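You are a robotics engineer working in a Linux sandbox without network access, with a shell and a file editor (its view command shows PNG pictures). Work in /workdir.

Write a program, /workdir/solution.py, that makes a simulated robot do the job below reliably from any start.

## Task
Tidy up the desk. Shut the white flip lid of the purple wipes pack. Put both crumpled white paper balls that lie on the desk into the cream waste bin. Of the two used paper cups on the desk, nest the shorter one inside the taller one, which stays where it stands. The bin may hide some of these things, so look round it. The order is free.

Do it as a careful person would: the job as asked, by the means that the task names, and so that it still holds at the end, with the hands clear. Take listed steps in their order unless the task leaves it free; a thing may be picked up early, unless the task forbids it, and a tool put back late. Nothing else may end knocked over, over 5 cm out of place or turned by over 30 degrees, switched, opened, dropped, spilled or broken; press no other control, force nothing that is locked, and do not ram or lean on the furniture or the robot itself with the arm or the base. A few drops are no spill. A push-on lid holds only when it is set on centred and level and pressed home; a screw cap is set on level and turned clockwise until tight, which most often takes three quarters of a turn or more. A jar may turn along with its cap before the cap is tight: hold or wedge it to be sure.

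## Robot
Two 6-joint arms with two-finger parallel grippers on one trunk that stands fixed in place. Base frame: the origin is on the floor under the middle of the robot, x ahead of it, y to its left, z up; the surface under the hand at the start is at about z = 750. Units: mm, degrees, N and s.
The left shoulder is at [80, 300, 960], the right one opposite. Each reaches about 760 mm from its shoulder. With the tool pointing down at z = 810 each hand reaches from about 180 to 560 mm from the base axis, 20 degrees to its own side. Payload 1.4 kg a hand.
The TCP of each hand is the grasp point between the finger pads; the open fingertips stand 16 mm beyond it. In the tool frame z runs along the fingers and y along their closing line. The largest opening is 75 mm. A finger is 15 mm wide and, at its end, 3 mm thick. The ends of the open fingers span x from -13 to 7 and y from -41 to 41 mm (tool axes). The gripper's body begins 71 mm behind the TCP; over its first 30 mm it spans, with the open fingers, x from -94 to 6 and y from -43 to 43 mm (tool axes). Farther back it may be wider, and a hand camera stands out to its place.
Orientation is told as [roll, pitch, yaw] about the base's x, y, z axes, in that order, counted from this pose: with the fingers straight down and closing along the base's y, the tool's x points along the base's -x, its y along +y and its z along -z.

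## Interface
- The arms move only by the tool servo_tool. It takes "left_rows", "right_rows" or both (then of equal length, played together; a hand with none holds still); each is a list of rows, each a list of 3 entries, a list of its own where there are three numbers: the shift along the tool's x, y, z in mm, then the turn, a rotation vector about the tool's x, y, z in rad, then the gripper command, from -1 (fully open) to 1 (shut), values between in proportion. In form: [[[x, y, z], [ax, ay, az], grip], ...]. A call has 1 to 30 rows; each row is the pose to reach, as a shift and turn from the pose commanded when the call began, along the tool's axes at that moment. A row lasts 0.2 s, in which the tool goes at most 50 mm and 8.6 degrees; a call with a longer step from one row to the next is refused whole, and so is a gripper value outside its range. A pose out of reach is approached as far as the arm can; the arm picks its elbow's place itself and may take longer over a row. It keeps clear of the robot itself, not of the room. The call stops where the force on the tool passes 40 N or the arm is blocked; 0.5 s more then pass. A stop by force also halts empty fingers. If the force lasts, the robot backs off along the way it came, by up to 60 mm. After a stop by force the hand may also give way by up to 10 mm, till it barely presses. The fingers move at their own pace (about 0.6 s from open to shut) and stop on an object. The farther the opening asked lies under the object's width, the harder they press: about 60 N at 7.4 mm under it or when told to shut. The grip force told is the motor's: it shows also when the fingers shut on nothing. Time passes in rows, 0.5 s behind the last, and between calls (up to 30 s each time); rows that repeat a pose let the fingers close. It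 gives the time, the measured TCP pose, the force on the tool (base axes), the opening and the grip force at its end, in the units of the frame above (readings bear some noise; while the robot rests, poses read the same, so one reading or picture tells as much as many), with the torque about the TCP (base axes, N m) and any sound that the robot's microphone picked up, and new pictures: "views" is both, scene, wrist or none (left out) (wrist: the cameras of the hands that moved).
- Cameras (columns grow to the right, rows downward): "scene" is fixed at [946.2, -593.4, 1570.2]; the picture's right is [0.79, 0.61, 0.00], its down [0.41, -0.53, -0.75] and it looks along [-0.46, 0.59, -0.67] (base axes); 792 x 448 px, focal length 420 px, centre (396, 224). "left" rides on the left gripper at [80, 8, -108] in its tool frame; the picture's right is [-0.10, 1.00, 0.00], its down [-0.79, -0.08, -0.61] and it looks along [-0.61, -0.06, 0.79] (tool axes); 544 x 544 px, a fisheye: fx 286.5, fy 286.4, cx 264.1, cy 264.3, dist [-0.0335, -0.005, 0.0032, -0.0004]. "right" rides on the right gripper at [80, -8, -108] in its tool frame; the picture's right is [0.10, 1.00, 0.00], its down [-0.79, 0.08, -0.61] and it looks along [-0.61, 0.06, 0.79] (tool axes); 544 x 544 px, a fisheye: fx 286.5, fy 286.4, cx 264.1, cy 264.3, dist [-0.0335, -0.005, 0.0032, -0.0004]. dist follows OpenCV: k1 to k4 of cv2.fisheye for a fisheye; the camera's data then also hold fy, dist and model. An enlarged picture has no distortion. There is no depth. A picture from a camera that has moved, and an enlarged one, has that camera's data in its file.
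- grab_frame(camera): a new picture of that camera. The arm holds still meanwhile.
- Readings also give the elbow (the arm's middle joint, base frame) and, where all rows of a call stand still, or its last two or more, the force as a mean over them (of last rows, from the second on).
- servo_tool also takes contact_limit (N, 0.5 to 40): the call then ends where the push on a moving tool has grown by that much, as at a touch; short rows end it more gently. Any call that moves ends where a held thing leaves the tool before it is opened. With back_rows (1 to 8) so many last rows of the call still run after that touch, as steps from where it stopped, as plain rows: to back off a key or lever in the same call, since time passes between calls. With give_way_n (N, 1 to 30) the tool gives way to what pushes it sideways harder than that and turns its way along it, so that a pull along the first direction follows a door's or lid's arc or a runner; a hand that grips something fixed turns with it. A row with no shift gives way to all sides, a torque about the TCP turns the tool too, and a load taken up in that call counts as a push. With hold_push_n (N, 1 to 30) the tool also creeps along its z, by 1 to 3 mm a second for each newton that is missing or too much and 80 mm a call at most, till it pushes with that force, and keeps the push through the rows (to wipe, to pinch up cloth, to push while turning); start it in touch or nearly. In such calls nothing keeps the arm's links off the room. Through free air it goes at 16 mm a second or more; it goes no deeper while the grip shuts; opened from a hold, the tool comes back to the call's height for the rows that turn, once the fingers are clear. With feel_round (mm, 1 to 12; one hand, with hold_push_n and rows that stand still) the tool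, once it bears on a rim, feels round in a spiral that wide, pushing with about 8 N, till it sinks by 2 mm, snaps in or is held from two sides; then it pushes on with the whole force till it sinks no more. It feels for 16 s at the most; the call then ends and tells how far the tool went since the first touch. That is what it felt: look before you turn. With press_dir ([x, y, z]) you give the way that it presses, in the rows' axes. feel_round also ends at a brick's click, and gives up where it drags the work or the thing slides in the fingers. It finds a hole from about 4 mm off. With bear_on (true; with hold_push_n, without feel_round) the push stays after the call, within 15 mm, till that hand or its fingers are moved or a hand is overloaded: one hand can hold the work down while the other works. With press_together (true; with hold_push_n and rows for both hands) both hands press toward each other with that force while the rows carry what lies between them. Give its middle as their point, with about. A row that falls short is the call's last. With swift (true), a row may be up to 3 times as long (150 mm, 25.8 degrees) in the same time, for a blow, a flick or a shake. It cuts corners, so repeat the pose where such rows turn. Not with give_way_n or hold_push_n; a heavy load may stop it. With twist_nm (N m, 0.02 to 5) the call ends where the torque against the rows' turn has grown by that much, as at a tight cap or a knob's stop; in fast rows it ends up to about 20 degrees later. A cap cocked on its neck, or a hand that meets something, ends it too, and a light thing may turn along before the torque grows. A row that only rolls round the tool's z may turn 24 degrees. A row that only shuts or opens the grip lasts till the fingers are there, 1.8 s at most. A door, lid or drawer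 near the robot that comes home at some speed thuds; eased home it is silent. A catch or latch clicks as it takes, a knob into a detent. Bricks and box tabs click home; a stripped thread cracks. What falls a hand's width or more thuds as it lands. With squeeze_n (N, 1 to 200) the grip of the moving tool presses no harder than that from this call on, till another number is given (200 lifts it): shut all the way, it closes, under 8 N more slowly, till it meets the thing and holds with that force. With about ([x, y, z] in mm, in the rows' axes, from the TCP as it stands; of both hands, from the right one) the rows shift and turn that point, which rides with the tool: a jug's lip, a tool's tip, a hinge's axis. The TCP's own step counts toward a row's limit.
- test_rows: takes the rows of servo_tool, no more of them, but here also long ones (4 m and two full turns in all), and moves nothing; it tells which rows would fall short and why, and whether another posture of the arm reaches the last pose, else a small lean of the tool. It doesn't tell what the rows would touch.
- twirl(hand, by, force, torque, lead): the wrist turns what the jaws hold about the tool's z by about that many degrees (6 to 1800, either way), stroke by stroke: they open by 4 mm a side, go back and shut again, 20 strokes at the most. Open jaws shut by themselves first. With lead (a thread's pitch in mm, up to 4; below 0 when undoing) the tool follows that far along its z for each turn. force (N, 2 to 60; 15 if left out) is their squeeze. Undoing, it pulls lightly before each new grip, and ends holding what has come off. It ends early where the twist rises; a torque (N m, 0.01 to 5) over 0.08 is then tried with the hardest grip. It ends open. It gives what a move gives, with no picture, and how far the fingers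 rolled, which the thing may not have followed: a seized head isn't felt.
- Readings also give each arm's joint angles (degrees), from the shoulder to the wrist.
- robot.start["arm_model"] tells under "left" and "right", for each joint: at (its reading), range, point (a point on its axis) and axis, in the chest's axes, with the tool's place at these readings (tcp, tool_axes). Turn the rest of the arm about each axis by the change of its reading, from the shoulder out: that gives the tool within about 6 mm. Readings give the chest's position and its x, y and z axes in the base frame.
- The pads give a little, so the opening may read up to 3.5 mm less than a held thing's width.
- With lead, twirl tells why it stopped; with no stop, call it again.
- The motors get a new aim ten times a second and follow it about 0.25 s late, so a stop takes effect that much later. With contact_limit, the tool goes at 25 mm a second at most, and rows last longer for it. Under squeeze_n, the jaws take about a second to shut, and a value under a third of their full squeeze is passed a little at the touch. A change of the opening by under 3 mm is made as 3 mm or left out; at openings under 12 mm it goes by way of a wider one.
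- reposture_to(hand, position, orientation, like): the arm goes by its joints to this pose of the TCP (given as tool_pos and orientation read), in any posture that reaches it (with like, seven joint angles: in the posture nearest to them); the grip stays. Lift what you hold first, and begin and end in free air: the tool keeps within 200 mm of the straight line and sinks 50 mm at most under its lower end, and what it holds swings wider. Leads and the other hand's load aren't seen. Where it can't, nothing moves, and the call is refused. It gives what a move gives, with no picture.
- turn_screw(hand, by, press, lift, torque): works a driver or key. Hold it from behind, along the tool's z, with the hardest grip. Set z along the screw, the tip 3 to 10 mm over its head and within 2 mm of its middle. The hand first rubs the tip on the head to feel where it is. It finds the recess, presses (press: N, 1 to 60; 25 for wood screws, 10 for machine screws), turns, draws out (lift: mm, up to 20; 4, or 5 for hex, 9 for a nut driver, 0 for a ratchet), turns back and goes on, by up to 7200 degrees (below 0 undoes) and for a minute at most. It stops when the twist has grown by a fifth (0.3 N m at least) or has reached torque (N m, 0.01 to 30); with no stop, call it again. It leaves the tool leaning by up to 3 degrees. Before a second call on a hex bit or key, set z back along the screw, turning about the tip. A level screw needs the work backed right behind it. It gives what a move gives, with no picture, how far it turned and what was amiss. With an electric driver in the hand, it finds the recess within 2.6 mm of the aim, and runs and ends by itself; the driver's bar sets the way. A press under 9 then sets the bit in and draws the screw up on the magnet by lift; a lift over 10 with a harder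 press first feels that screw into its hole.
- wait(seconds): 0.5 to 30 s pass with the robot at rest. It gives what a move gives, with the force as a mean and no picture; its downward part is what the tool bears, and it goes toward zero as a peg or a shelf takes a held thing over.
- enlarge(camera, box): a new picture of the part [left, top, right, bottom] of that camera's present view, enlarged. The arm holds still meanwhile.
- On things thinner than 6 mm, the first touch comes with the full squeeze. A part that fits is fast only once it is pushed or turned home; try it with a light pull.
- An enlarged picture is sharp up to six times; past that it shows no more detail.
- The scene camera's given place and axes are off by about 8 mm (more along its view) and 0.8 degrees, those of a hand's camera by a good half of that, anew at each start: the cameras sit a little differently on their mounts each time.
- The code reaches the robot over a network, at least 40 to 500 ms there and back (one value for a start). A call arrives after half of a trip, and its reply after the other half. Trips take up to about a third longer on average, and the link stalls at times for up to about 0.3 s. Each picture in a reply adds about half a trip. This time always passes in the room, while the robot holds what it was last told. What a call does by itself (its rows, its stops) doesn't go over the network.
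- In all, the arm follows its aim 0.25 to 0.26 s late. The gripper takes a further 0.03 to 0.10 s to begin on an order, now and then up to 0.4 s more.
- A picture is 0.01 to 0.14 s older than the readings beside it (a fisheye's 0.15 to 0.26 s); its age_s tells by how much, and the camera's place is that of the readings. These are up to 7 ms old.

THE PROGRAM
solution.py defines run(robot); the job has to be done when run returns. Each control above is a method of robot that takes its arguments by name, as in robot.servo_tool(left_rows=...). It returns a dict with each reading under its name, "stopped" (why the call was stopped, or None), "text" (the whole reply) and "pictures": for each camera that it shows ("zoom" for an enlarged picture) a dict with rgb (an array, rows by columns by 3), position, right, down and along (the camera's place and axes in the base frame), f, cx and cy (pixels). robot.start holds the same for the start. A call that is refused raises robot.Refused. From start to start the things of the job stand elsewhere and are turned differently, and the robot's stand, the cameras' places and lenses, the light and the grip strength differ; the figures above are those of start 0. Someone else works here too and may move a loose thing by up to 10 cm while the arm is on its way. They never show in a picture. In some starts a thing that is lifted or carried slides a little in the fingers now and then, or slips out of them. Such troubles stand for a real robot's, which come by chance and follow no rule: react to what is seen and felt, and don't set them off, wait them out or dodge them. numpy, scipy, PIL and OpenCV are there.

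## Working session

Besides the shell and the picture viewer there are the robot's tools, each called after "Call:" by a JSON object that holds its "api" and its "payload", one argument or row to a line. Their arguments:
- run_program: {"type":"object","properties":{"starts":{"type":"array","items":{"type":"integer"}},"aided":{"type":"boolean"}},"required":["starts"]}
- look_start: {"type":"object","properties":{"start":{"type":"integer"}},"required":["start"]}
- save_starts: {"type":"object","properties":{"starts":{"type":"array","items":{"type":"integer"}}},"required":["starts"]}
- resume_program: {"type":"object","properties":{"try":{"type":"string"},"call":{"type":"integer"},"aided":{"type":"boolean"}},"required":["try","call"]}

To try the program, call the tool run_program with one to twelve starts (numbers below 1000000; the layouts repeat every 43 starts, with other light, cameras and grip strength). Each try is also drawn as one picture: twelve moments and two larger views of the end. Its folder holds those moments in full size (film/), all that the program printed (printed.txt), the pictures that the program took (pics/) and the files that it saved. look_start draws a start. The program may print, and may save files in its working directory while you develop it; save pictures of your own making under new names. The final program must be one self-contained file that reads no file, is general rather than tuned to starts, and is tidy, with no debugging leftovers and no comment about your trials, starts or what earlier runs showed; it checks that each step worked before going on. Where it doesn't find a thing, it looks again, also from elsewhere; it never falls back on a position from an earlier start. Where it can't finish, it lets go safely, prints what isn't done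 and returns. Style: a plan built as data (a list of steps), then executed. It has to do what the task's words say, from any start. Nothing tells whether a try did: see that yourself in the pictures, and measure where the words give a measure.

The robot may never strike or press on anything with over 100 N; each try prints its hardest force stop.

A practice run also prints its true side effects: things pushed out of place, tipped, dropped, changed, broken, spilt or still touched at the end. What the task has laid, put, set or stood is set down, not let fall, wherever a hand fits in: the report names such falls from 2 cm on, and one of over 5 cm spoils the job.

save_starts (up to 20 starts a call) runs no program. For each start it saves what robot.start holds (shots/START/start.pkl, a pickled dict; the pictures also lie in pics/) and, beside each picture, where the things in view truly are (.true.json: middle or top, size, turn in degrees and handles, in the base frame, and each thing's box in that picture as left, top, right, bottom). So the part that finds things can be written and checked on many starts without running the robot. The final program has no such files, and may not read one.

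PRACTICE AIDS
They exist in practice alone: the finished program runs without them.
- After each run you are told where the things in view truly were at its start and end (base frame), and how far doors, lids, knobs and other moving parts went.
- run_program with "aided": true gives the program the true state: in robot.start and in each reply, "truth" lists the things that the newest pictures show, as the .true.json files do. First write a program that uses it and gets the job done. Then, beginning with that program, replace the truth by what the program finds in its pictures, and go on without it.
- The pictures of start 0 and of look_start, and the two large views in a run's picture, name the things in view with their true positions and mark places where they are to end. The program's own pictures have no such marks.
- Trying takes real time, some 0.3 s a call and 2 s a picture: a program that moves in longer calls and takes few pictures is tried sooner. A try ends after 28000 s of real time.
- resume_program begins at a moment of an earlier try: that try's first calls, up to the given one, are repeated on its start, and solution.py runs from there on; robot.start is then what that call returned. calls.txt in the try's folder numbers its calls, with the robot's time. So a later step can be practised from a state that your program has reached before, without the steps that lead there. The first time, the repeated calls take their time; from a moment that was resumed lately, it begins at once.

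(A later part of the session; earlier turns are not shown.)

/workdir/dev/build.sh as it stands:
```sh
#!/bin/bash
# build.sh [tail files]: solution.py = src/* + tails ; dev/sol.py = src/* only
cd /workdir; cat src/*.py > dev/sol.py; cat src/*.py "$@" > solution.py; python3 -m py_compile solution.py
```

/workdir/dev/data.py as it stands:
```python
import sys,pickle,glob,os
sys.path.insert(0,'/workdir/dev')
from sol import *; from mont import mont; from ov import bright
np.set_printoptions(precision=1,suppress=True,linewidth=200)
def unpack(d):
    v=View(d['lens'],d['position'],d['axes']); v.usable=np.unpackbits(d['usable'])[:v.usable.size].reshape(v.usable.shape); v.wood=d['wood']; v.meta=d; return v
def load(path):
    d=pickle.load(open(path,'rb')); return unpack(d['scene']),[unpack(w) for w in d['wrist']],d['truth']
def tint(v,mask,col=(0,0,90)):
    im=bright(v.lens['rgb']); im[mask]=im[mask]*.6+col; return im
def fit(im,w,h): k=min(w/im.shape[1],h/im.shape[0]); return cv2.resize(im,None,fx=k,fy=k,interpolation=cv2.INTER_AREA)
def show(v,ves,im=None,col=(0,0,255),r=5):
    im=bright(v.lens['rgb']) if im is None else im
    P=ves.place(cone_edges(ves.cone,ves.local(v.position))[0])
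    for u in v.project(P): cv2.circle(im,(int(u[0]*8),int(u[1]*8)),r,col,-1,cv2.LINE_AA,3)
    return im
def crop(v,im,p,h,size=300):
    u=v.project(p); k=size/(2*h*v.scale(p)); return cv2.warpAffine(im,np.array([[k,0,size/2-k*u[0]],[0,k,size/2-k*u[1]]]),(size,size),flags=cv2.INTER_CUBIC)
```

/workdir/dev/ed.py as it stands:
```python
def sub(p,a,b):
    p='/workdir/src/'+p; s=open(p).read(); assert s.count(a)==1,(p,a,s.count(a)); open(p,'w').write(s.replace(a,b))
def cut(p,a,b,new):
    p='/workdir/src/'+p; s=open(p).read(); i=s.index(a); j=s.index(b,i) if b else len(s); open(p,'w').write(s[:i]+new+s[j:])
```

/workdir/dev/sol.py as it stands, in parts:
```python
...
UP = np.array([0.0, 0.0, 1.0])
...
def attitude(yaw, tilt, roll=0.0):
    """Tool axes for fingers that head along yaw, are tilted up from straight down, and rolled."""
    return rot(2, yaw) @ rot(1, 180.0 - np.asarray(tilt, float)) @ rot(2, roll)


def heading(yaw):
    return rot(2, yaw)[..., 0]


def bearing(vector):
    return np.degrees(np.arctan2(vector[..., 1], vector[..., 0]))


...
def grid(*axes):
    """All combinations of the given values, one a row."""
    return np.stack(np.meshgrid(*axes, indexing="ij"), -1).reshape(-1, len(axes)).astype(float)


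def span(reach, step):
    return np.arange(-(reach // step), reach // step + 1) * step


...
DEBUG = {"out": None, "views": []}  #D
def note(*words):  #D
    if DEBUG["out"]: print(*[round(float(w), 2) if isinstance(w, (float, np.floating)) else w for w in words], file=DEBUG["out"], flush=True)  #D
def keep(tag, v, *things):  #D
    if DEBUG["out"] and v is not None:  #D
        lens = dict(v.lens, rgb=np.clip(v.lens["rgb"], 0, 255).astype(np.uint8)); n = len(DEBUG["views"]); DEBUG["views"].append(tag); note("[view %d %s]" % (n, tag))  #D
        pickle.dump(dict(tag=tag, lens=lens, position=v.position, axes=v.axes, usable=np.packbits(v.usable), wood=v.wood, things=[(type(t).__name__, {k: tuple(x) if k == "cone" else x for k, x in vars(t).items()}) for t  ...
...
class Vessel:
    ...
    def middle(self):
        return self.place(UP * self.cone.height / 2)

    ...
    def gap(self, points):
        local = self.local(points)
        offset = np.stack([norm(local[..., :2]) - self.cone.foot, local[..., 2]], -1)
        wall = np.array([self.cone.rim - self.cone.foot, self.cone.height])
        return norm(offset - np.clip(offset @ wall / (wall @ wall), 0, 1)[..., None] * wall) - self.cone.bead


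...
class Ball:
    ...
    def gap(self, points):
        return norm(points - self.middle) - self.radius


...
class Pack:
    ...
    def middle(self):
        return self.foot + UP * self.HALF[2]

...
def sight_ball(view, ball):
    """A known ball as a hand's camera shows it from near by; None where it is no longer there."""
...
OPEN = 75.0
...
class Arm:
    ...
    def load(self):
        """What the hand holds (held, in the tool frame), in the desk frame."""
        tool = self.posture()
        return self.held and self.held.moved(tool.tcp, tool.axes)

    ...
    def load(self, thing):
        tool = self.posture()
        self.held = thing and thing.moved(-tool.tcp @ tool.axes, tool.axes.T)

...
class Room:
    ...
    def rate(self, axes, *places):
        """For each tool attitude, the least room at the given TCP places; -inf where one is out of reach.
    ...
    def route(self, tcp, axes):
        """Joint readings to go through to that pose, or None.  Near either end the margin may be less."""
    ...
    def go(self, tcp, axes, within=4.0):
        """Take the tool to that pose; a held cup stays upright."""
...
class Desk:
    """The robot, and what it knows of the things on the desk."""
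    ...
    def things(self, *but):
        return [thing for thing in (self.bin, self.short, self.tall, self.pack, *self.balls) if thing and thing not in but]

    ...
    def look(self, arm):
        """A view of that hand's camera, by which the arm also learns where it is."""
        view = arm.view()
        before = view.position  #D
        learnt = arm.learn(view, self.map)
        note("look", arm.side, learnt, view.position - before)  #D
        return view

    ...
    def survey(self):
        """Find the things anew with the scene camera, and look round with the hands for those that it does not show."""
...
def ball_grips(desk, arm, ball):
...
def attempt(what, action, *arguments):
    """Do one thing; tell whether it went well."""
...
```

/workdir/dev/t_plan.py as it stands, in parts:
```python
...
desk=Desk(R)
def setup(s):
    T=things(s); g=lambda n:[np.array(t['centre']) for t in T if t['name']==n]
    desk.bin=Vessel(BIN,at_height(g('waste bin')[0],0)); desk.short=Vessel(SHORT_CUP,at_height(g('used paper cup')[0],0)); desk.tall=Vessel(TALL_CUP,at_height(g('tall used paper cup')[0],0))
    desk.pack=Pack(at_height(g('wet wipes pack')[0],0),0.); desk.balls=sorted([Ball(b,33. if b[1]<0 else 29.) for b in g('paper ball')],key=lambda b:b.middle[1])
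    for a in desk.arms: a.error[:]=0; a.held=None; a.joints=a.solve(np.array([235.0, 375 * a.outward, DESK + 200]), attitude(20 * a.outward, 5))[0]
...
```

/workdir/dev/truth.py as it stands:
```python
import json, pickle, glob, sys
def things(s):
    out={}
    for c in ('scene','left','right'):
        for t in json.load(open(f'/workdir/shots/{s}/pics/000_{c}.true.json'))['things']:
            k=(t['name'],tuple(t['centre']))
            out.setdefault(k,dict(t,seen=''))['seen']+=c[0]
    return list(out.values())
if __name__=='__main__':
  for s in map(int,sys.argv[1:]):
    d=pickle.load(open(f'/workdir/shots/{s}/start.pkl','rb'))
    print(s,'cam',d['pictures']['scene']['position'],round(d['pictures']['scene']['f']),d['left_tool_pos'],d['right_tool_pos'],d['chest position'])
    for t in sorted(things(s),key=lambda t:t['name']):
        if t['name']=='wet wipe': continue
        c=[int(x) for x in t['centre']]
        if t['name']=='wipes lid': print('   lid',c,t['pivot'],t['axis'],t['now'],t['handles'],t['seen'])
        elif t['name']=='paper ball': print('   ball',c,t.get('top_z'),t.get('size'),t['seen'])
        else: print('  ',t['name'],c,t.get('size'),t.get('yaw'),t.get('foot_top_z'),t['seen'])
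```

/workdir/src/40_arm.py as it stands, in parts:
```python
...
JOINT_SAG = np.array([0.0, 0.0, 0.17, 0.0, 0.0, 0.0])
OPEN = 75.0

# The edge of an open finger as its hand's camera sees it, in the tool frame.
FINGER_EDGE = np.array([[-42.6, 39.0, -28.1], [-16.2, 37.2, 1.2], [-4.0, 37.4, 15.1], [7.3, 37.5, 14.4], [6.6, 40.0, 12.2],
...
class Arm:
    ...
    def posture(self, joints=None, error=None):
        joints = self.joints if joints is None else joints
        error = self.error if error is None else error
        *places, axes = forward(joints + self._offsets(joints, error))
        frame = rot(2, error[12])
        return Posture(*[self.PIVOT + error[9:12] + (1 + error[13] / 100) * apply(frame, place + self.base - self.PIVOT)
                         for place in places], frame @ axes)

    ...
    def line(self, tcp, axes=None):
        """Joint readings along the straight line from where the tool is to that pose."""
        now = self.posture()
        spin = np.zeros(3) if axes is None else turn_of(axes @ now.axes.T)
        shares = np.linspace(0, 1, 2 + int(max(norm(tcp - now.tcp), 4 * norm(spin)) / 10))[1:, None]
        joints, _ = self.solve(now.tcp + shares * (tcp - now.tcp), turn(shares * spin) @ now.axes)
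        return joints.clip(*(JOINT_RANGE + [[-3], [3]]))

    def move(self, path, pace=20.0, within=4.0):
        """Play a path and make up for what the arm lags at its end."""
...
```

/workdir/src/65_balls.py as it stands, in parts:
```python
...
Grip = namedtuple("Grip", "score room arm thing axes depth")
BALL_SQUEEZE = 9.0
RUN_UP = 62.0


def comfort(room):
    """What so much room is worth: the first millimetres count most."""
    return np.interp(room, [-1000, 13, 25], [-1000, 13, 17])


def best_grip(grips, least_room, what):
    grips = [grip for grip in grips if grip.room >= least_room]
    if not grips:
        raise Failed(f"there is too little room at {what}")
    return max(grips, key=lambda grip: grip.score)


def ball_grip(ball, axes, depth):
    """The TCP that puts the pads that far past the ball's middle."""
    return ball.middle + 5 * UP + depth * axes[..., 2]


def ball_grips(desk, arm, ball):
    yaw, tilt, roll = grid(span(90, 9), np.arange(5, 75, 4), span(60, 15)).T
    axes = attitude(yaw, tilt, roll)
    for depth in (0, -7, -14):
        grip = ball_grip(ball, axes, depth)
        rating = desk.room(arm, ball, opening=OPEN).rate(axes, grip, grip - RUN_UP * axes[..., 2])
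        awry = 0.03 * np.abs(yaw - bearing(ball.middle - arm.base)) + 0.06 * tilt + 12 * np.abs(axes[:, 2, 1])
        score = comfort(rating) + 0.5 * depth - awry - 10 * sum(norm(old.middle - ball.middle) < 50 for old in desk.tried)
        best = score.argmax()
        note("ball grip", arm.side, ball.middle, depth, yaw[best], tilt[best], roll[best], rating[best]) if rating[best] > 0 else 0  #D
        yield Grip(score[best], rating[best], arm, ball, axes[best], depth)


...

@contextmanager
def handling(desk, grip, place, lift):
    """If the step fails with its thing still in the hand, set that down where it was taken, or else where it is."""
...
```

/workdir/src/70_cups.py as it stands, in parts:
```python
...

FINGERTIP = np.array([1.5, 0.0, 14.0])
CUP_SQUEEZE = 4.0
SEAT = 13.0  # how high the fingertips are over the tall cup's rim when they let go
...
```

View /workdir/dev/a.png

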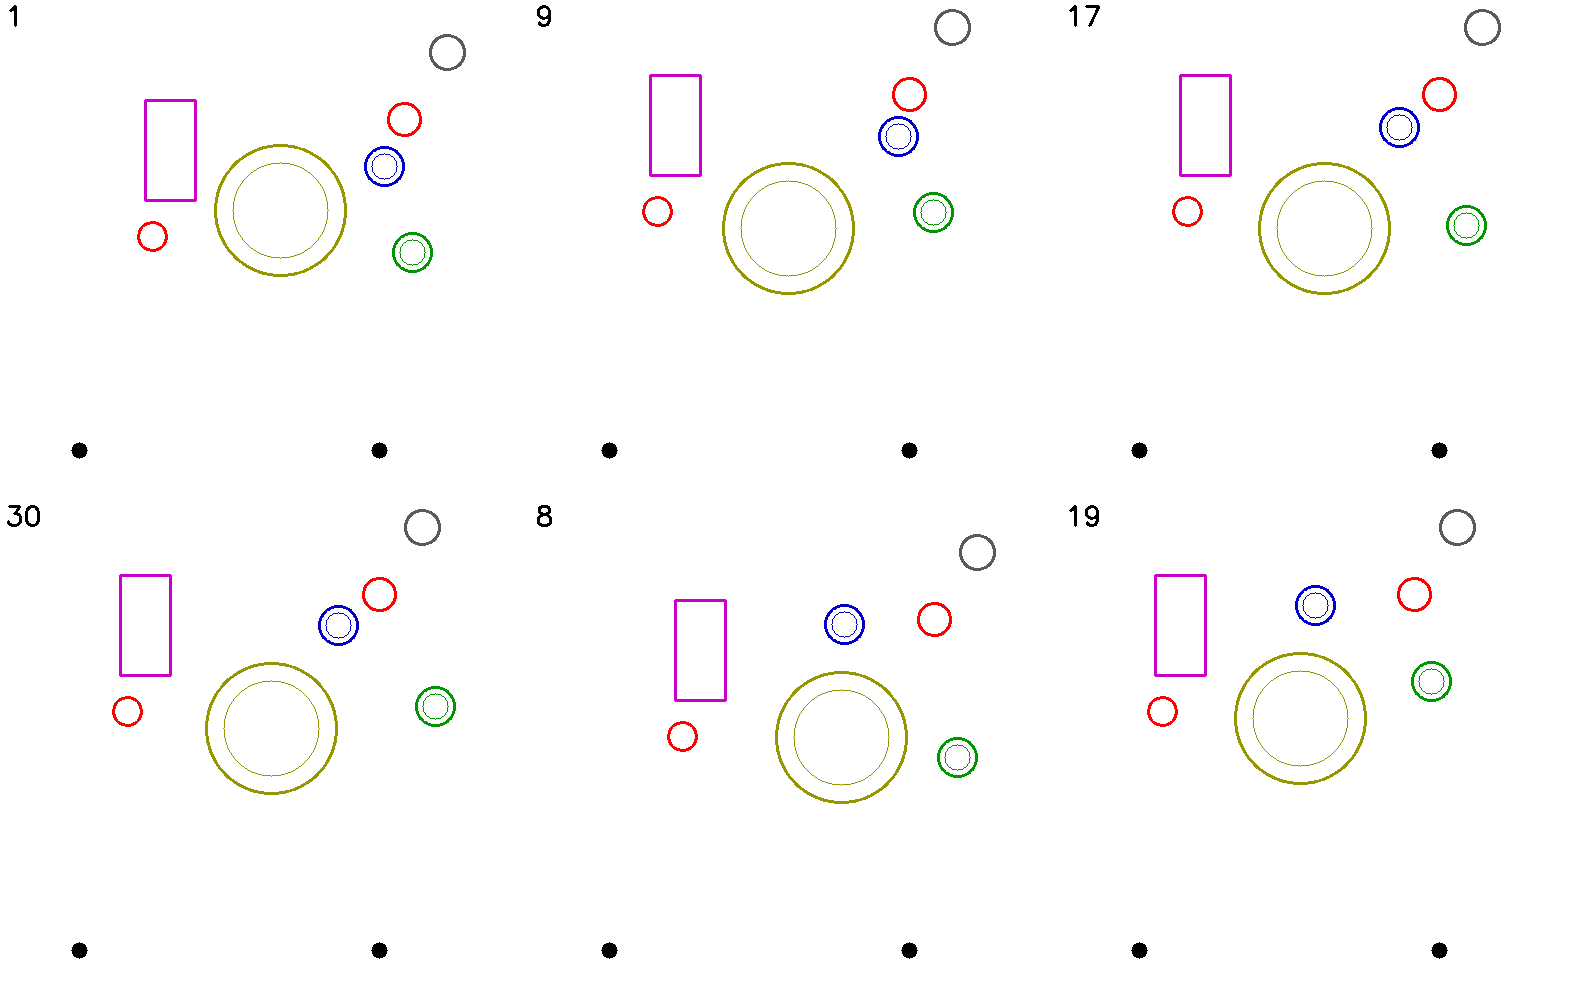

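View /workdir/shots/9/pics/000_scene.png

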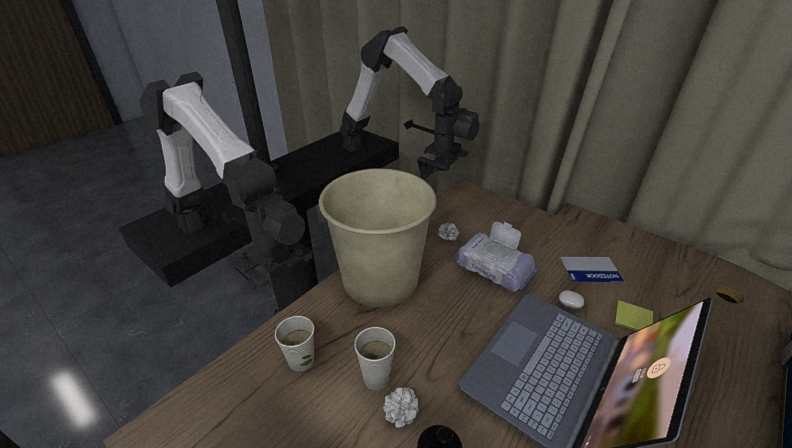

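```bash
cd /workdir/dev; python3 - <<'E'
from t_plan import *
import json
for t in json.load(open('/workdir/shots/9/pics/000_scene.true.json')) if isinstance(json.load(open('/workdir/shots/9/pics/000_scene.true.json')),list) else json.load(open('/workdir/shots/9/pics/000_scene.true.json'))['things']:
    if 'key' not in t['name']: print({k:v for k,v in t.items() if k in('name','centre','size','top','turn')})
sol.note=lambda *w:None
L,Rr=desk.arms
print('tall-ball', [tuple((setup(s),(desk.tall.foot-desk.balls[0].middle)[:2].astype(int).tolist())[1]) for s in range(31)])
for s in (1,9,17):
    setup(s); desk.short=None; b0=desk.balls[0].middle.copy(); print('layout',s,'rows dx, cols dy',[-80,-60,-40,-20,0,20])
    for dx in (0,-20,-40,-60):
        row=[]
        for dy in (-80,-60,-40,-20,0,20):
            desk.balls[0]=Ball(b0+[dx,dy,0],33.); row.append(int(max(-99,next(ball_grips(desk,Rr,desk.balls[0])).room)))
        print(dx,row)
E
```

```text
{'name': 'wipes lid', 'centre': [710.0, 204.0, 845.0]}
{'name': 'paper ball', 'centre': [772.0, -298.0, 773.0]}
{'name': 'waste bin', 'centre': [503.0, -56.0, 878.0], 'size': [244.0, 240.0, 255.0]}
{'name': 'paper ball', 'centre': [537.0, 205.0, 768.0]}
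{'name': 'used paper cup', 'centre': [535.0, -347.0, 799.0], 'size': [74.0, 74.0, 98.0]}
{'name': 'tall used paper cup', 'centre': [687.0, -276.0, 808.0], 'size': [74.0, 74.0, 115.0]}
{'name': 'wet wipe', 'centre': [710.0, 170.0, 799.0]}
{'name': 'wet wipes pack', 'centre': [710.0, 170.0, 781.0], 'size': [98.0, 198.0, 62.0]}
tall-ball [(-48, 142), (-95, 39), (-41, 86), (92, 25), (82, 36), (-6, 153), (102, 5), (103, 17), (-10, 179), (-85, 22), (-15, 125), (-29, 137), (-63, 207), (-44, 110), (-61, 170), (103, 12), (-21, 143), (-66, 80), (-34, 161), (-22, 198), (-40, 201), (-101, 73), (-2, 98), (-50, 96), (-2, 98), (-51, 197), (-18, 123), (-41, 200), (-17, 192), (103, 26), (-62, 82)]
layout 1 rows dx, cols dy [-80, -60, -40, -20, 0, 20]
0 [20, 20, 14, 0, -1, -9]
-20 [27, 20, 9, 0, -9, -9]
-40 [26, 17, 11, -1, -9, -8]
-60 [24, 20, 9, -1, -8, -9]
layout 9 rows dx, cols dy [-80, -60, -40, -20, 0, 20]
0 [-1, -1, -5, -12, -13, -13]
-20 [8, -3, -13, -11, -11, -11]
-40 [13, 4, -2, -6, -12, -12]
-60 [12, 7, 0, -10, -10, -11]
layout 17 rows dx, cols dy [-80, -60, -40, -20, 0, 20]
0 [-1, -1, -1, -3, -1, -12]
-20 [14, 20, 19, 11, 0, -10]
-40 [28, 28, 20, 13, 4, -1]
-60 [27, 27, 25, 20, 13, 6]
```

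```bash
cd /workdir/dev; cat > t21.py <<'E'
from t_plan import *
sol.note=lambda *w:None
L,Rr=desk.arms
def drags(desk,arm,ball):
    yaw,tilt,roll=grid(span(48,6),np.arange(45,82,3),span(105,15)).T; axes=attitude(yaw,tilt,roll)
    room=desk.room(arm,ball,opening=0)
    for dz in (14,):
      touch=ball.middle+dz*UP-axes@[1.5,0,15]
      r0=room.rate(axes,touch,touch+35*UP)
      ok=r0>5; ax=axes[ok]; tc=touch[ok]; r0=r0[ok]; y,t,r=yaw[ok],tilt[ok],roll[ok]
      for d in (60,90,120):
        for th in np.arange(-180,-80,20):
            sh=d*heading(th)
            rr=np.minimum(r0,room.rate(ax,tc+sh/2,tc+sh))
            way=min(o.gap(ball.middle+np.linspace(0,1,7)[1:,None]*sh).min() for o in desk.things(ball))-ball.radius
            i=desk.balls.index(ball); desk.balls[i]=Ball(ball.middle+sh,ball.radius); g=max(ball_grips(desk,arm,desk.balls[i]),key=lambda g:g.score); desk.balls[i]=ball
            b=rr.argmax()
            print(d,th,'way %d then %d'%(way,max(g.room,-99)),'room %d y%d t%d r%d'%(rr[b],y[b],t[b],r[b]), end=' | ')
        print()
for s in map(int,sys.argv[1:]):
    setup(s); desk.short=None; print('layout',s); drags(desk,Rr,desk.balls[0])
E
python3 t21.py 9 1 17
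```

```text
layout 9
60 -180 way -29 then -10 room -4 y30 t75 r60 | 60 -160 way -12 then -7 room 10 y24 t81 r90 | 60 -140 way 8 then 7 room 10 y24 t81 r90 | 60 -120 way 21 then 10 room 10 y24 t81 r90 | 60 -100 way 25 then 10 room 10 y24 t81 r90 | 
90 -180 way -30 then -1 room 0 y30 t78 r60 | 90 -160 way -13 then 11 room 10 y24 t81 r90 | 90 -140 way 8 then 17 room 10 y24 t81 r90 | 90 -120 way 21 then 13 room 10 y24 t81 r90 | 90 -100 way 26 then 11 room 10 y24 t81 r90 | 
120 -180 way -32 then 13 room -4 y30 t75 r60 | 120 -160 way -13 then 28 room 10 y24 t81 r90 | 120 -140 way 8 then 22 room 10 y24 t81 r90 | 120 -120 way 21 then 24 room 10 y24 t81 r90 | Traceback (most recent call last):
  File "/workdir/dev/t21.py", line 21, in <module>
    setup(s); desk.short=None; print('layout',s); drags(desk,Rr,desk.balls[0])
                                                  ~~~~~^^^^^^^^^^^^^^^^^^^^^^^
  File "/workdir/dev/t21.py", line 18, in drags
    print(d,th,'way %d then %d'%(way,max(g.room,-99)),'room %d y%d t%d r%d'%(rr[b],y[b],t[b],r[b]), end=' | ')
                                                      ~~~~~~~~~~~~~~~~~~~~~^~~~~~~~~~~~~~~~~~~~~~~
OverflowError: cannot convert float infinity to integer
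```

```bash
cd /workdir/dev; cat > t21.py <<'E'
from t_plan import *
sol.note=lambda *w:None
L,Rr=desk.arms
yaw,tilt,roll=grid(np.arange(-20,50,4),np.arange(42,82,3),span(70,10)).T; axes=attitude(yaw,tilt,roll)
for s in map(int,sys.argv[1:]):
    setup(s); desk.short=None; print('layout',s); ball=desk.balls[0]
    room=desk.room(Rr,ball,opening=OPEN)
    for C in ([-6,37.5,12],[-14,37.5,3]):
      for k,dz in ((0,12),(8,12),(16,9),(24,4)):
        touch=ball.middle+dz*UP+k*heading(yaw+90)-axes@C
        r0=room.rate(axes,touch,touch+25*UP)
        out=[]
        for lim in (15,35,75):
            rr=np.where(np.abs(roll)<lim,r0,-99).clip(-99,99); b=rr.argmax(); out.append('%3d y%d t%d r%d'%(rr[b],yaw[b],tilt[b],roll[b]))
        print(C,k,dz,*out,sep=' | ')
E
python3 t21.py 9 1 17
```

```text
layout 9
[-6, 37.5, 12] | 0 | 12 | -10 y-8 t51 r10 |  -8 y-8 t51 r30 |  -6 y36 t69 r-60
[-6, 37.5, 12] | 8 | 12 | -10 y0 t60 r0 |  -8 y36 t72 r-30 |  -6 y24 t60 r-60
[-6, 37.5, 12] | 16 | 9 |  -9 y-20 t60 r0 |  -9 y-12 t63 r-20 |  -8 y32 t57 r-70
[-6, 37.5, 12] | 24 | 4 | -10 y-12 t60 r-10 |  -9 y28 t63 r-30 |  -5 y48 t81 r-70
[-14, 37.5, 3] | 0 | 12 | -12 y12 t60 r-10 | -10 y-4 t57 r-30 |  -7 y32 t72 r-60
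[-14, 37.5, 3] | 8 | 12 | -13 y-20 t60 r-10 | -10 y-16 t66 r-30 |  -5 y36 t72 r-50
[-14, 37.5, 3] | 16 | 9 | -12 y-16 t60 r-10 | -11 y-12 t63 r-20 |  -7 y40 t72 r-50
[-14, 37.5, 3] | 24 | 4 | -16 y-12 t57 r-10 | -12 y28 t63 r-30 | -10 y44 t69 r-60
layout 1
[-6, 37.5, 12] | 0 | 12 |  15 y28 t57 r0 |  15 y28 t57 r0 |  15 y28 t57 r0
[-6, 37.5, 12] | 8 | 12 |  10 y32 t57 r0 |  10 y32 t57 r0 |  10 y32 t57 r0
[-6, 37.5, 12] | 16 | 9 |   4 y32 t57 r0 |   4 y32 t57 r0 |   4 y32 t57 r0
[-6, 37.5, 12] | 24 | 4 |  -1 y36 t57 r0 |  -1 y36 t57 r0 |  -1 y36 t57 r0
[-14, 37.5, 3] | 0 | 12 |  10 y24 t54 r0 |  10 y24 t54 r0 |  10 y24 t54 r0
[-14, 37.5, 3] | 8 | 12 |   7 y28 t54 r0 |   7 y28 t54 r0 |   7 y28 t54 r0
[-14, 37.5, 3] | 16 | 9 |   0 y32 t54 r-10 |   0 y32 t54 r-10 |   0 y32 t54 r-10
[-14, 37.5, 3] | 24 | 4 |  -4 y32 t54 r-10 |  -4 y32 t54 r-10 |  -4 y32 t54 r-10
layout 17
[-6, 37.5, 12] | 0 | 12 |  17 y4 t57 r0 |  17 y4 t57 r0 |  40 y44 t81 r-70
[-6, 37.5, 12] | 8 | 12 |  16 y8 t57 r0 |  16 y8 t57 r0 |  39 y48 t81 r-70
[-6, 37.5, 12] | 16 | 9 |  11 y12 t57 r0 |  11 y12 t57 r0 |  36 y48 t81 r-70
[-6, 37.5, 12] | 24 | 4 |   2 y8 t54 r10 |   2 y8 t54 r10 |  31 y48 t78 r-70
[-14, 37.5, 3] | 0 | 12 |  10 y-4 t54 r0 |  10 y-4 t54 r0 |  30 y40 t81 r-70
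[-14, 37.5, 3] | 8 | 12 |   8 y4 t57 r-10 |   8 y4 t57 r-10 |  34 y44 t81 r-70
[-14, 37.5, 3] | 16 | 9 |   3 y8 t57 r-10 |   3 y8 t57 r-10 |  29 y44 t81 r-70
[-14, 37.5, 3] | 24 | 4 |  -5 y0 t54 r0 |  -5 y0 t54 r0 |  28 y48 t75 r-70
```

```bash
cd /workdir/dev; grep -h gripped ../runs/01[78]_start*/out.txt | tr '\n' ' '; cat views.py | head -30; S=21 python3 views.py 018 ball at lifted
```

```text
gripped 27.1 gripped 38.1 gripped 26.9 gripped 38.8 gripped 26.9 gripped 34.2 gripped 26.9 gripped 38.2 gripped 26.7 gripped 36.3 gripped 26.9 gripped 35.1 gripped 27.5 gripped 38.9 gripped 27.5 gripped 29.8 gripped 26.4 gripped 37.4 gripped 25.9 gripped 34.2 gripped 26.9 gripped 32.8 gripped 22.6 gripped 38.0 gripped 28.2 gripped 36.7 gripped 26.9 gripped 36.0 gripped 27.6 gripped 28.7 gripped 27.0 gripped 38.5 gripped 27.9 gripped 35.3 gripped 27.2 gripped 34.5 # views.py RUN [indices or tag] : montage of saved views with the fitted things
from data import *
import sol
def things_of(d):
    out=[]
    for n,k in d['things']:
        if 'cone' in k: k=dict(k,cone=Cone(*k['cone']))
        out.append(getattr(sol,n)(**k))
    return out
def get(run,i): d=pickle.load(open(f'{run}/view{i:02d}.pkl','rb')); return unpack(d),things_of(d),d['tag']
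def draw(v,T):
    im=bright(v.lens['rgb'])
    for t in T:
        if isinstance(t,Vessel): show(v,t,im,r=8)
        elif isinstance(t,Ball): u=v.project(t.middle); cv2.circle(im,(int(u[0]),int(u[1])),int(t.radius*v.scale(t.middle)),(0,0,255),1)
        else:
            for u in v.project(t.outline()[::-3]): cv2.circle(im,(int(u[0]),int(u[1])),1,(0,0,255),-1)
    return im
if __name__=='__main__':
    run=sys.argv[1]; S=int(os.environ.get('S',400)); n=len(glob.glob(run+'/view*.pkl')); ims=[]
    for i in range(n):
        v,T,tag=get(run,i)
        if sys.argv[2:] and str(i) not in sys.argv[2:] and tag not in sys.argv[2:]: continue
        im=fit(draw(v,T),S,S); cv2.putText(im,f'{i} {tag}',(4,18),0,.6,(0,255,255),2); ims.append(im)
    mont(ims,min(len(ims),1600//S),'/workdir/dev/a.png')Traceback (most recent call last):
  File "/workdir/dev/views.py", line 25, in <module>
    mont(ims,min(len(ims),1600//S),'/workdir/dev/a.png')
    ~~~~^^^^^^^^^^^^^^^^^^^^^^^^^^^^^^^^^^^^^^^^^^^^^^^^
  File "/workdir/dev/mont.py", line 3, in mont
    h=max(i.shape[0] for i in ims); w=max(i.shape[1] for i in ims)
ValueError: max() iterable argument is empty
```

```bash
cd /workdir/dev; S=530 python3 views.py ../runs/018_start21 ball at lifted
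```

```text
(no output)
```

View /workdir/dev/a.png

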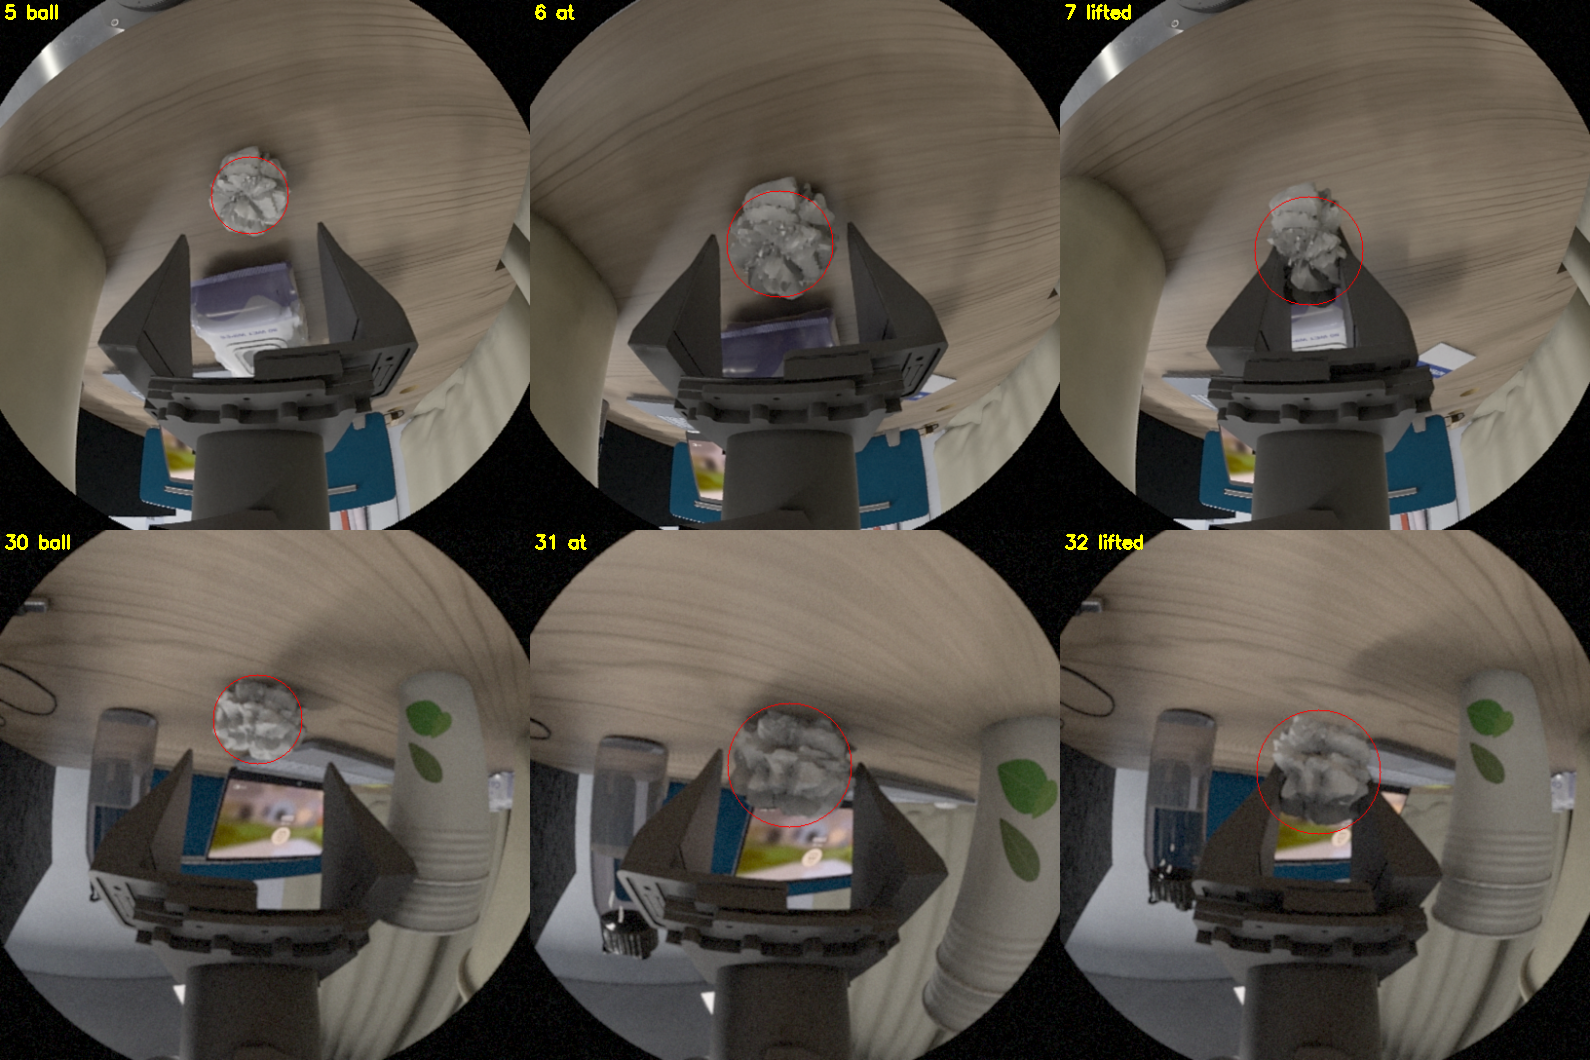

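```bash
cd /workdir/dev; python3 - <<'E'
from ed import *
sub('70_cups.py','FINGERTIP = np.array([1.5, 0.0, 14.0])\n','')
sub('40_arm.py','OPEN = 75.0\n','OPEN = 75.0\nFINGERTIP = np.array([1.5, 0.0, 14.0])\n')
sub('65_balls.py','''def ball_grips(desk, arm, ball):
''','''def ball_grips(desk, arm, ball, shift=0.0):
    """Grips on the ball, or on it as it would lie after a shift."""
''')
sub('65_balls.py','''        grip = ball_grip(ball, axes, depth)
        rating''','''        grip = ball_grip(ball, axes, depth) + shift
        rating''')
sub('65_balls.py','''@contextmanager
''','''def ball_drags(desk, arm, ball):
    """Ways to draw the ball into the open with the shut fingers laid on its top; their depth is the shift."""
    yaw, tilt, roll = grid(span(48, 6), np.arange(45, 82, 3), span(90, 15)).T
    axes, room = attitude(yaw, tilt, roll), desk.room(arm, ball, opening=0)
    touch = ball.middle + DRAG_HEIGHT * UP - axes @ FINGERTIP
    at_start = room.rate(axes, touch, touch + DRAG_LIFT * UP)
    axes, touch, at_start = (values[at_start > 0] for values in (axes, touch, at_start))
    for angle, length in grid(span(80, 20) + bearing(arm.base - ball.middle), [60, 90, 120]) if len(axes) else []:
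        shift = length * heading(angle)
        way = ball.middle + np.linspace(0.3, 1, 6)[:, None] * shift
        if min(thing.gap(way).min() for thing in desk.things(ball)) > ball.radius + 12:
            rating = np.minimum(at_start, room.rate(axes, touch + shift / 2, touch + shift))
            best = np.argmax(comfort(rating) - 3 * np.abs(axes[:, 2, 1]))
            gain = next(ball_grips(desk, arm, ball, shift)).room
            note("drag", angle, length, rating[best], gain, axes[best, :, 2] * 100, axes[best, 2, 1]) if gain > 10 else 0  #D
            yield Grip(comfort(rating[best]) + comfort(gain) - 0.03 * length, rating[best], arm, ball, axes[best], shift)


def drag_ball(desk, least_room):
    grip = best_grip([grip for ball in desk.balls for arm in desk.arms for grip in ball_drags(desk, arm, ball)], least_room, "a paper ball")
    arm, axes, desk.surveyed = grip.arm, grip.axes, False
    note("drag", grip.depth, grip.room)  #D
    desk.tried.append(grip.thing)
    arm.grip(0, rows=6, squeeze_n=15)
    touch = grip.thing.middle + DRAG_HEIGHT * UP - axes @ FINGERTIP
    desk.room(arm).go(touch + DRAG_LIFT * UP, axes)
    view = desk.look(arm)
    ball = sight_ball(view, grip.thing)
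    keep("drag", view, ball or grip.thing); note("seen", ball and ball.middle - grip.thing.middle)  #D
    for place in (touch + DRAG_LIFT * UP, touch, *(touch + np.linspace(0, 1, 5)[1:, None] * grip.depth)):
        arm.move(arm.line(place, axes), pace=6, within=3)
        keep("drag", arm.view(), grip.thing); note(arm.posture().tcp - place)  #D
    arm.move(arm.line(place + 45 * UP, axes), pace=8, within=8)
    keep("drag", arm.view(), grip.thing)  #D


@contextmanager
''')
sub('65_balls.py','RUN_UP = 62.0\n','RUN_UP = 62.0\nDRAG_HEIGHT, DRAG_LIFT = 14.0, 35.0\n')
E
cat > tail_drag.py <<'E'

def run(robot):
    DEBUG["out"] = open("out.txt", "w")
    desk = Desk(robot)
    desk.survey()
    for _ in range(2):
        desk.balls = [b for b in desk.balls if b.middle[1] < 0]
        before = desk.balls[0].middle
        attempt("drag", drag_ball, desk, 5)
        desk.survey()
        print("moved", [b.middle - before for b in desk.balls if b.middle[1] < 0])
E
cd ..; bash dev/build.sh dev/tail_drag.py; cd dev; python3 - <<'E'
from t_plan import *
sol.DEBUG["out"]=None
L,Rr=desk.arms
sol.note=lambda *w: print(*[round(float(x),2) if isinstance(x,(float,np.floating)) else x for x in w]) if w[0]=='drag' else 0
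for s in (9,1,17):
    setup(s); t=time.time(); print(s); g=best_grip(list(ball_drags(desk,Rr,desk.balls[0])),0,'x'); print('best',g.depth,g.room,time.time()-t)
    room=desk.room(Rr,opening=0); print(room.route(desk.balls[0].middle+(14+35)*UP-g.axes@FINGERTIP,g.axes))
E
```

```text
9
drag -119.85 90.0 1.72 13.26 [ 83.7  48.3 -25.9] 0.84
drag -119.85 120.0 1.72 26.95 [ 83.7  48.3 -25.9] 0.84
best [ -59.7 -104.1    0. ] 1.7249061800981025 0.2566235065460205
[[-16.4  27.   85.4  36.5  27.1  17.9]
 [-11.2  86.2  31.7  -8.3  39.5  47.2]]
1
drag 215.84 90.0 24.09 16.1 [ 73.9  53.7 -40.7] 0.65
drag 215.84 120.0 16.81 28.22 [ 72.1  52.4 -45.4] 0.45
drag 235.84 60.0 24.09 13.29 [ 73.9  53.7 -40.7] 0.65
drag 235.84 90.0 16.81 24.35 [ 72.1  52.4 -45.4] 0.45
drag 235.84 120.0 9.44 25.51 [ 67.8  49.3 -54.5] 0.22
drag 255.84 60.0 16.81 20.43 [ 72.1  52.4 -45.4] 0.45
drag 255.84 90.0 12.56 27.03 [ 75.   43.3 -50. ] 0.61
drag 255.84 120.0 2.63 27.37 [ 75.   43.3 -50. ] 0.22
best [-50.5 -74.5   0. ] 16.807406593783057 0.6262259483337402
[[-15.   74.4  39.6  14.9  43.8   0.7]]
17
drag -179.85 60.0 25.16 13.26 [ 84.7  18.  -50. ] 0.61
drag -179.85 90.0 18.66 26.39 [ 83.4   8.8 -54.5] 0.59
drag -179.85 120.0 5.25 21.27 [ 83.4   8.8 -54.5] 0.22
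drag -159.85 60.0 27.21 20.43 [ 84.7  18.  -50. ] 0.61
drag -159.85 90.0 17.31 27.37 [ 79.1  35.2 -50. ] -0.22
drag -159.85 120.0 5.38 25.37 [ 79.1  35.2 -50. ] 0.0
drag -139.85 60.0 22.33 20.43 [ 82.4  26.8 -50. ] 0.22
drag -139.85 90.0 18.3 26.37 [ 82.4  26.8 -50. ] 0.0
drag -139.85 120.0 18.3 26.02 [ 82.4  26.8 -50. ] 0.0
drag -119.85 60.0 22.84 17.74 [ 82.4  26.8 -50. ] 0.22
drag -119.85 90.0 22.84 22.61 [ 82.4  26.8 -50. ] 0.22
drag -119.85 120.0 22.84 28.22 [ 82.4  26.8 -50. ] 0.22
best [-56.3 -20.7   0. ] 27.21203819374997 0.7290024757385254
[[-5.8 74.7 40.8  5.8 15.3 35.9]]
```

Call:
{"api": "run_program", "payload": {
  "starts": [1,17],
  "aided": true
}}

```text
start 1: the program ran to its end; ended at 138 s after 93 calls; force stops 0; side effects: none; picture: runs/019_start1/film.png
truly, at the start (base frame, mm): wipes lid middle [660.0, 154.0, 845.0], turned to 100.0 degrees (shut 0.0, open 150.0); paper ball middle [722.0, -348.0, 773.0]; waste bin middle [539.0, -101.0, 878.0], turned 177.0 degrees; paper ball middle [487.0, 155.0, 768.0]; used paper cup middle [455.0, -365.0, 799.0], turned 170.0 degrees; tall used paper cup middle [627.0, -309.0, 808.0], turned 34.0 degrees; discarded note middle [506.0, -123.0, 754.0], its own corners [[524.0, -73.0, 754.0], [455.0, -106.0, 754.0], [488.0, -174.0, 754.0], [557.0, -141.0, 754.0]], 100% lying open; binned tissue middle [555.0, -97.0, 765.0], its own corners [[592.0, -57.0, 795.0], [505.0, -15.0, 760.0], [533.0, -138.0, 785.0], [605.0, -166.0, 754.0]], 71% lying open; wet wipe middle [660.0, 120.0, 799.0], its own corners [[592.0, 82.0, 798.0], [593.0, 153.0, 802.0], [728.0, 153.0, 802.0], [727.0, 82.0, 798.0]], 36% lying open; wet wipes pack middle [660.0, 120.0, 781.0], turned -90.0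 degrees; charging plug middle [665.0, -519.0, 754.0], turned 90.0 degrees
truly, at the end (base frame, mm): wipes lid middle [660.0, 154.0, 845.0], turned to 100.0 degrees (shut 0.0, open 150.0); paper ball middle [718.0, -385.0, 780.0]; waste bin middle [539.0, -101.0, 878.0], turned 177.0 degrees; paper ball middle [487.0, 155.0, 768.0]; used paper cup middle [455.0, -365.0, 799.0], turned 170.0 degrees; tall used paper cup middle [627.0, -309.0, 808.0], turned 34.0 degrees; discarded note middle [506.0, -123.0, 754.0], its own corners [[524.0, -73.0, 754.0], [455.0, -106.0, 754.0], [488.0, -174.0, 754.0], [557.0, -141.0, 754.0]], 100% lying open
truly, parts that move: wipes lid turns from 0 (shut) to 150 (open) degrees: 100 at the start, 100 to 100 on the way, 100 at the end; small notebook cover turns from 0 (shut) to 175 (open) degrees: -0 at the start, -0 to -0 on the way, -0 at the end; earbud case lid turns from 0 (shut) to 105 (open) degrees: -0 at the start, -0 to -0 on the way, -0 at the end; forward arrow key slides from 0 (shut) to 1 (open) mm: -0 at the start, -0 to -0 on the way, -0 at the end; down arrow key slides from 0 (shut) to 1 (open) mm: -0 at the start, -0 to -0 on the way, -0 at the end; up arrow key slides from 0 (shut) to 1 (open) mm: -0 at the start, -0 to -0 on the way, -0 at the end; back arrow key slides from 0 (shut) to 1 (open) mm: -0 at the start, -0 to -0 on the way, -0 at the end; second shift key slides from 0 (shut) to 1 (open) mm: -0 at the start, -0 to -0 on the way, -0 at the end
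moved [array([ 5.5, -2.2,  0. ])]
moved [array([-15.3, -31.6,  -2.6])]

start 17: the program ran to its end; ended at 209 s after 118 calls; force stops 0; side effects: none; picture: runs/019_start17/film.png
truly, at the start (base frame, mm): wipes lid middle [710.0, 204.0, 845.0], turned to 100.0 degrees (shut 0.0, open 150.0); paper ball middle [772.0, -298.0, 773.0]; waste bin middle [504.0, -69.0, 878.0], turned 94.0 degrees; paper ball middle [537.0, 205.0, 768.0]; used paper cup middle [510.0, -353.0, 799.0], turned 60.0 degrees; tall used paper cup middle [706.0, -218.0, 808.0], turned 1.0 degrees; wet wipe middle [710.0, 170.0, 799.0], its own corners [[642.0, 132.0, 798.0], [643.0, 203.0, 802.0], [778.0, 203.0, 802.0], [777.0, 132.0, 798.0]], 36% lying open; wet wipes pack middle [710.0, 170.0, 781.0], turned -90.0 degrees; charging plug middle [715.0, -469.0, 754.0], turned 90.0 degrees
truly, at the end (base frame, mm): wipes lid middle [710.0, 204.0, 845.0], turned to 100.0 degrees (shut 0.0, open 150.0); paper ball middle [713.0, -345.0, 774.0]; waste bin middle [504.0, -69.0, 878.0], turned 94.0 degrees; paper ball middle [537.0, 205.0, 768.0]; used paper cup middle [510.0, -353.0, 799.0], turned 60.0 degrees; tall used paper cup middle [706.0, -218.0, 808.0], turned 1.0 degrees
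truly, parts that move: wipes lid turns from 0 (shut) to 150 (open) degrees: 100 at the start, 100 to 100 on the way, 100 at the end; small notebook cover turns from 0 (shut) to 175 (open) degrees: -0 at the start, -0 to -0 on the way, -0 at the end; earbud case lid turns from 0 (shut) to 105 (open) degrees: -0 at the start, -0 to -0 on the way, -0 at the end; down arrow key slides from 0 (shut) to 1 (open) mm: -0 at the start, -0 to -0 on the way, -0 at the end; up arrow key slides from 0 (shut) to 1 (open) mm: -0 at the start, -0 to -0 on the way, -0 at the end; second shift key slides from 0 (shut) to 1 (open) mm: -0 at the start, -0 to -0 on the way, -0 at the end; back arrow key slides from 0 (shut) to 1 (open) mm: -0 at the start, -0 to -0 on the way, -0 at the end; second alt key slides from 0 (shut) to 1 (open) mm: -0 at the start, -0 to -0 on the way, -0 at the end
moved [array([-39.5, -13.1,  -4. ])]
moved [array([-10.7, -31.5,   3.3])]
```

```bash
cd /workdir/dev; grep -v '^drag -\?[0-9]' ../runs/019_start1/out.txt | grep -v anchor | cut -c1-150 | sed -n '8,40p'; S=265 python3 views.py ../runs/019_start1 drag; cp a.png b.png;  S=265 python3 views.py ../runs/019_start17 drag; python3 -c "
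import cv2,numpy as np
a,b=cv2.imread('b.png'),cv2.imread('a.png'); cv2.imwrite('a.png',np.vstack([a,b]))"
```

```text
survey [] ('Vessel', array([ 533.3, -100.9,  877.5])) ('Vessel', array([ 448.5, -363. ,  799. ])) ('Vessel', array([ 619.7, -308.5,  807.5])) ('Pack',
== drag 5
ball grip right [ 713.6 -349.2  772.4] 0 36.0 53.0 15.0 5.54
ball grip right [ 713.6 -349.2  772.4] 0 45.0 53.0 0.0 17.97
ball grip right [ 713.6 -349.2  772.4] 0 36.0 49.0 0.0 27.19
ball grip right [ 713.6 -349.2  772.4] 0 36.0 53.0 0.0 11.44
ball grip right [ 713.6 -349.2  772.4] 0 27.0 49.0 0.0 25.67
ball grip right [ 713.6 -349.2  772.4] 0 0.0 33.0 0.0 24.46
ball grip right [ 713.6 -349.2  772.4] 0 27.0 53.0 0.0 21.73
ball grip right [ 713.6 -349.2  772.4] 0 0.0 45.0 0.0 26.29
ball grip right [ 713.6 -349.2  772.4] 0 0.0 45.0 0.0 26.3
drag [-14.8 -58.1   0. ] 21.97
look right True [-0.2 -0.4  0.7]
paper [-1 -7] 2431 0.66 2.83 -0.28
[view 5 drag]
seen [-6.8 -1.5  0. ]
[view 6 drag]
[-1.  -1.1 -2.5]
[view 7 drag]
[ 2.  -0.4  4.7]
[view 8 drag]
[ 0.5 -0.6  2.4]
[view 9 drag]
[ 0.6 -0.2  2.5]
[view 10 drag]
[2.1 0.2 3.5]
[view 11 drag]
[ 0.3 -0.9 -2.3]
[view 12 drag]
cups (array([ 448.6, -363. ,  750. ]), 1.0, 0.85) (array([ 610.5, -307.6,  750. ]), 0.7, 0.95)
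pack [660. 114. 750.] 2.0 0.65 [658.5 116.5 750. ] 1.0 0.54
[view 13 survey]
survey [] ('Vessel', array([ 533.4, -101. ,  877.5])) ('Vessel', array([ 448.6, -363. ,  799. ])) ('Vessel', array([ 619.8, -308.5,  807.5])) ('Pack',
```

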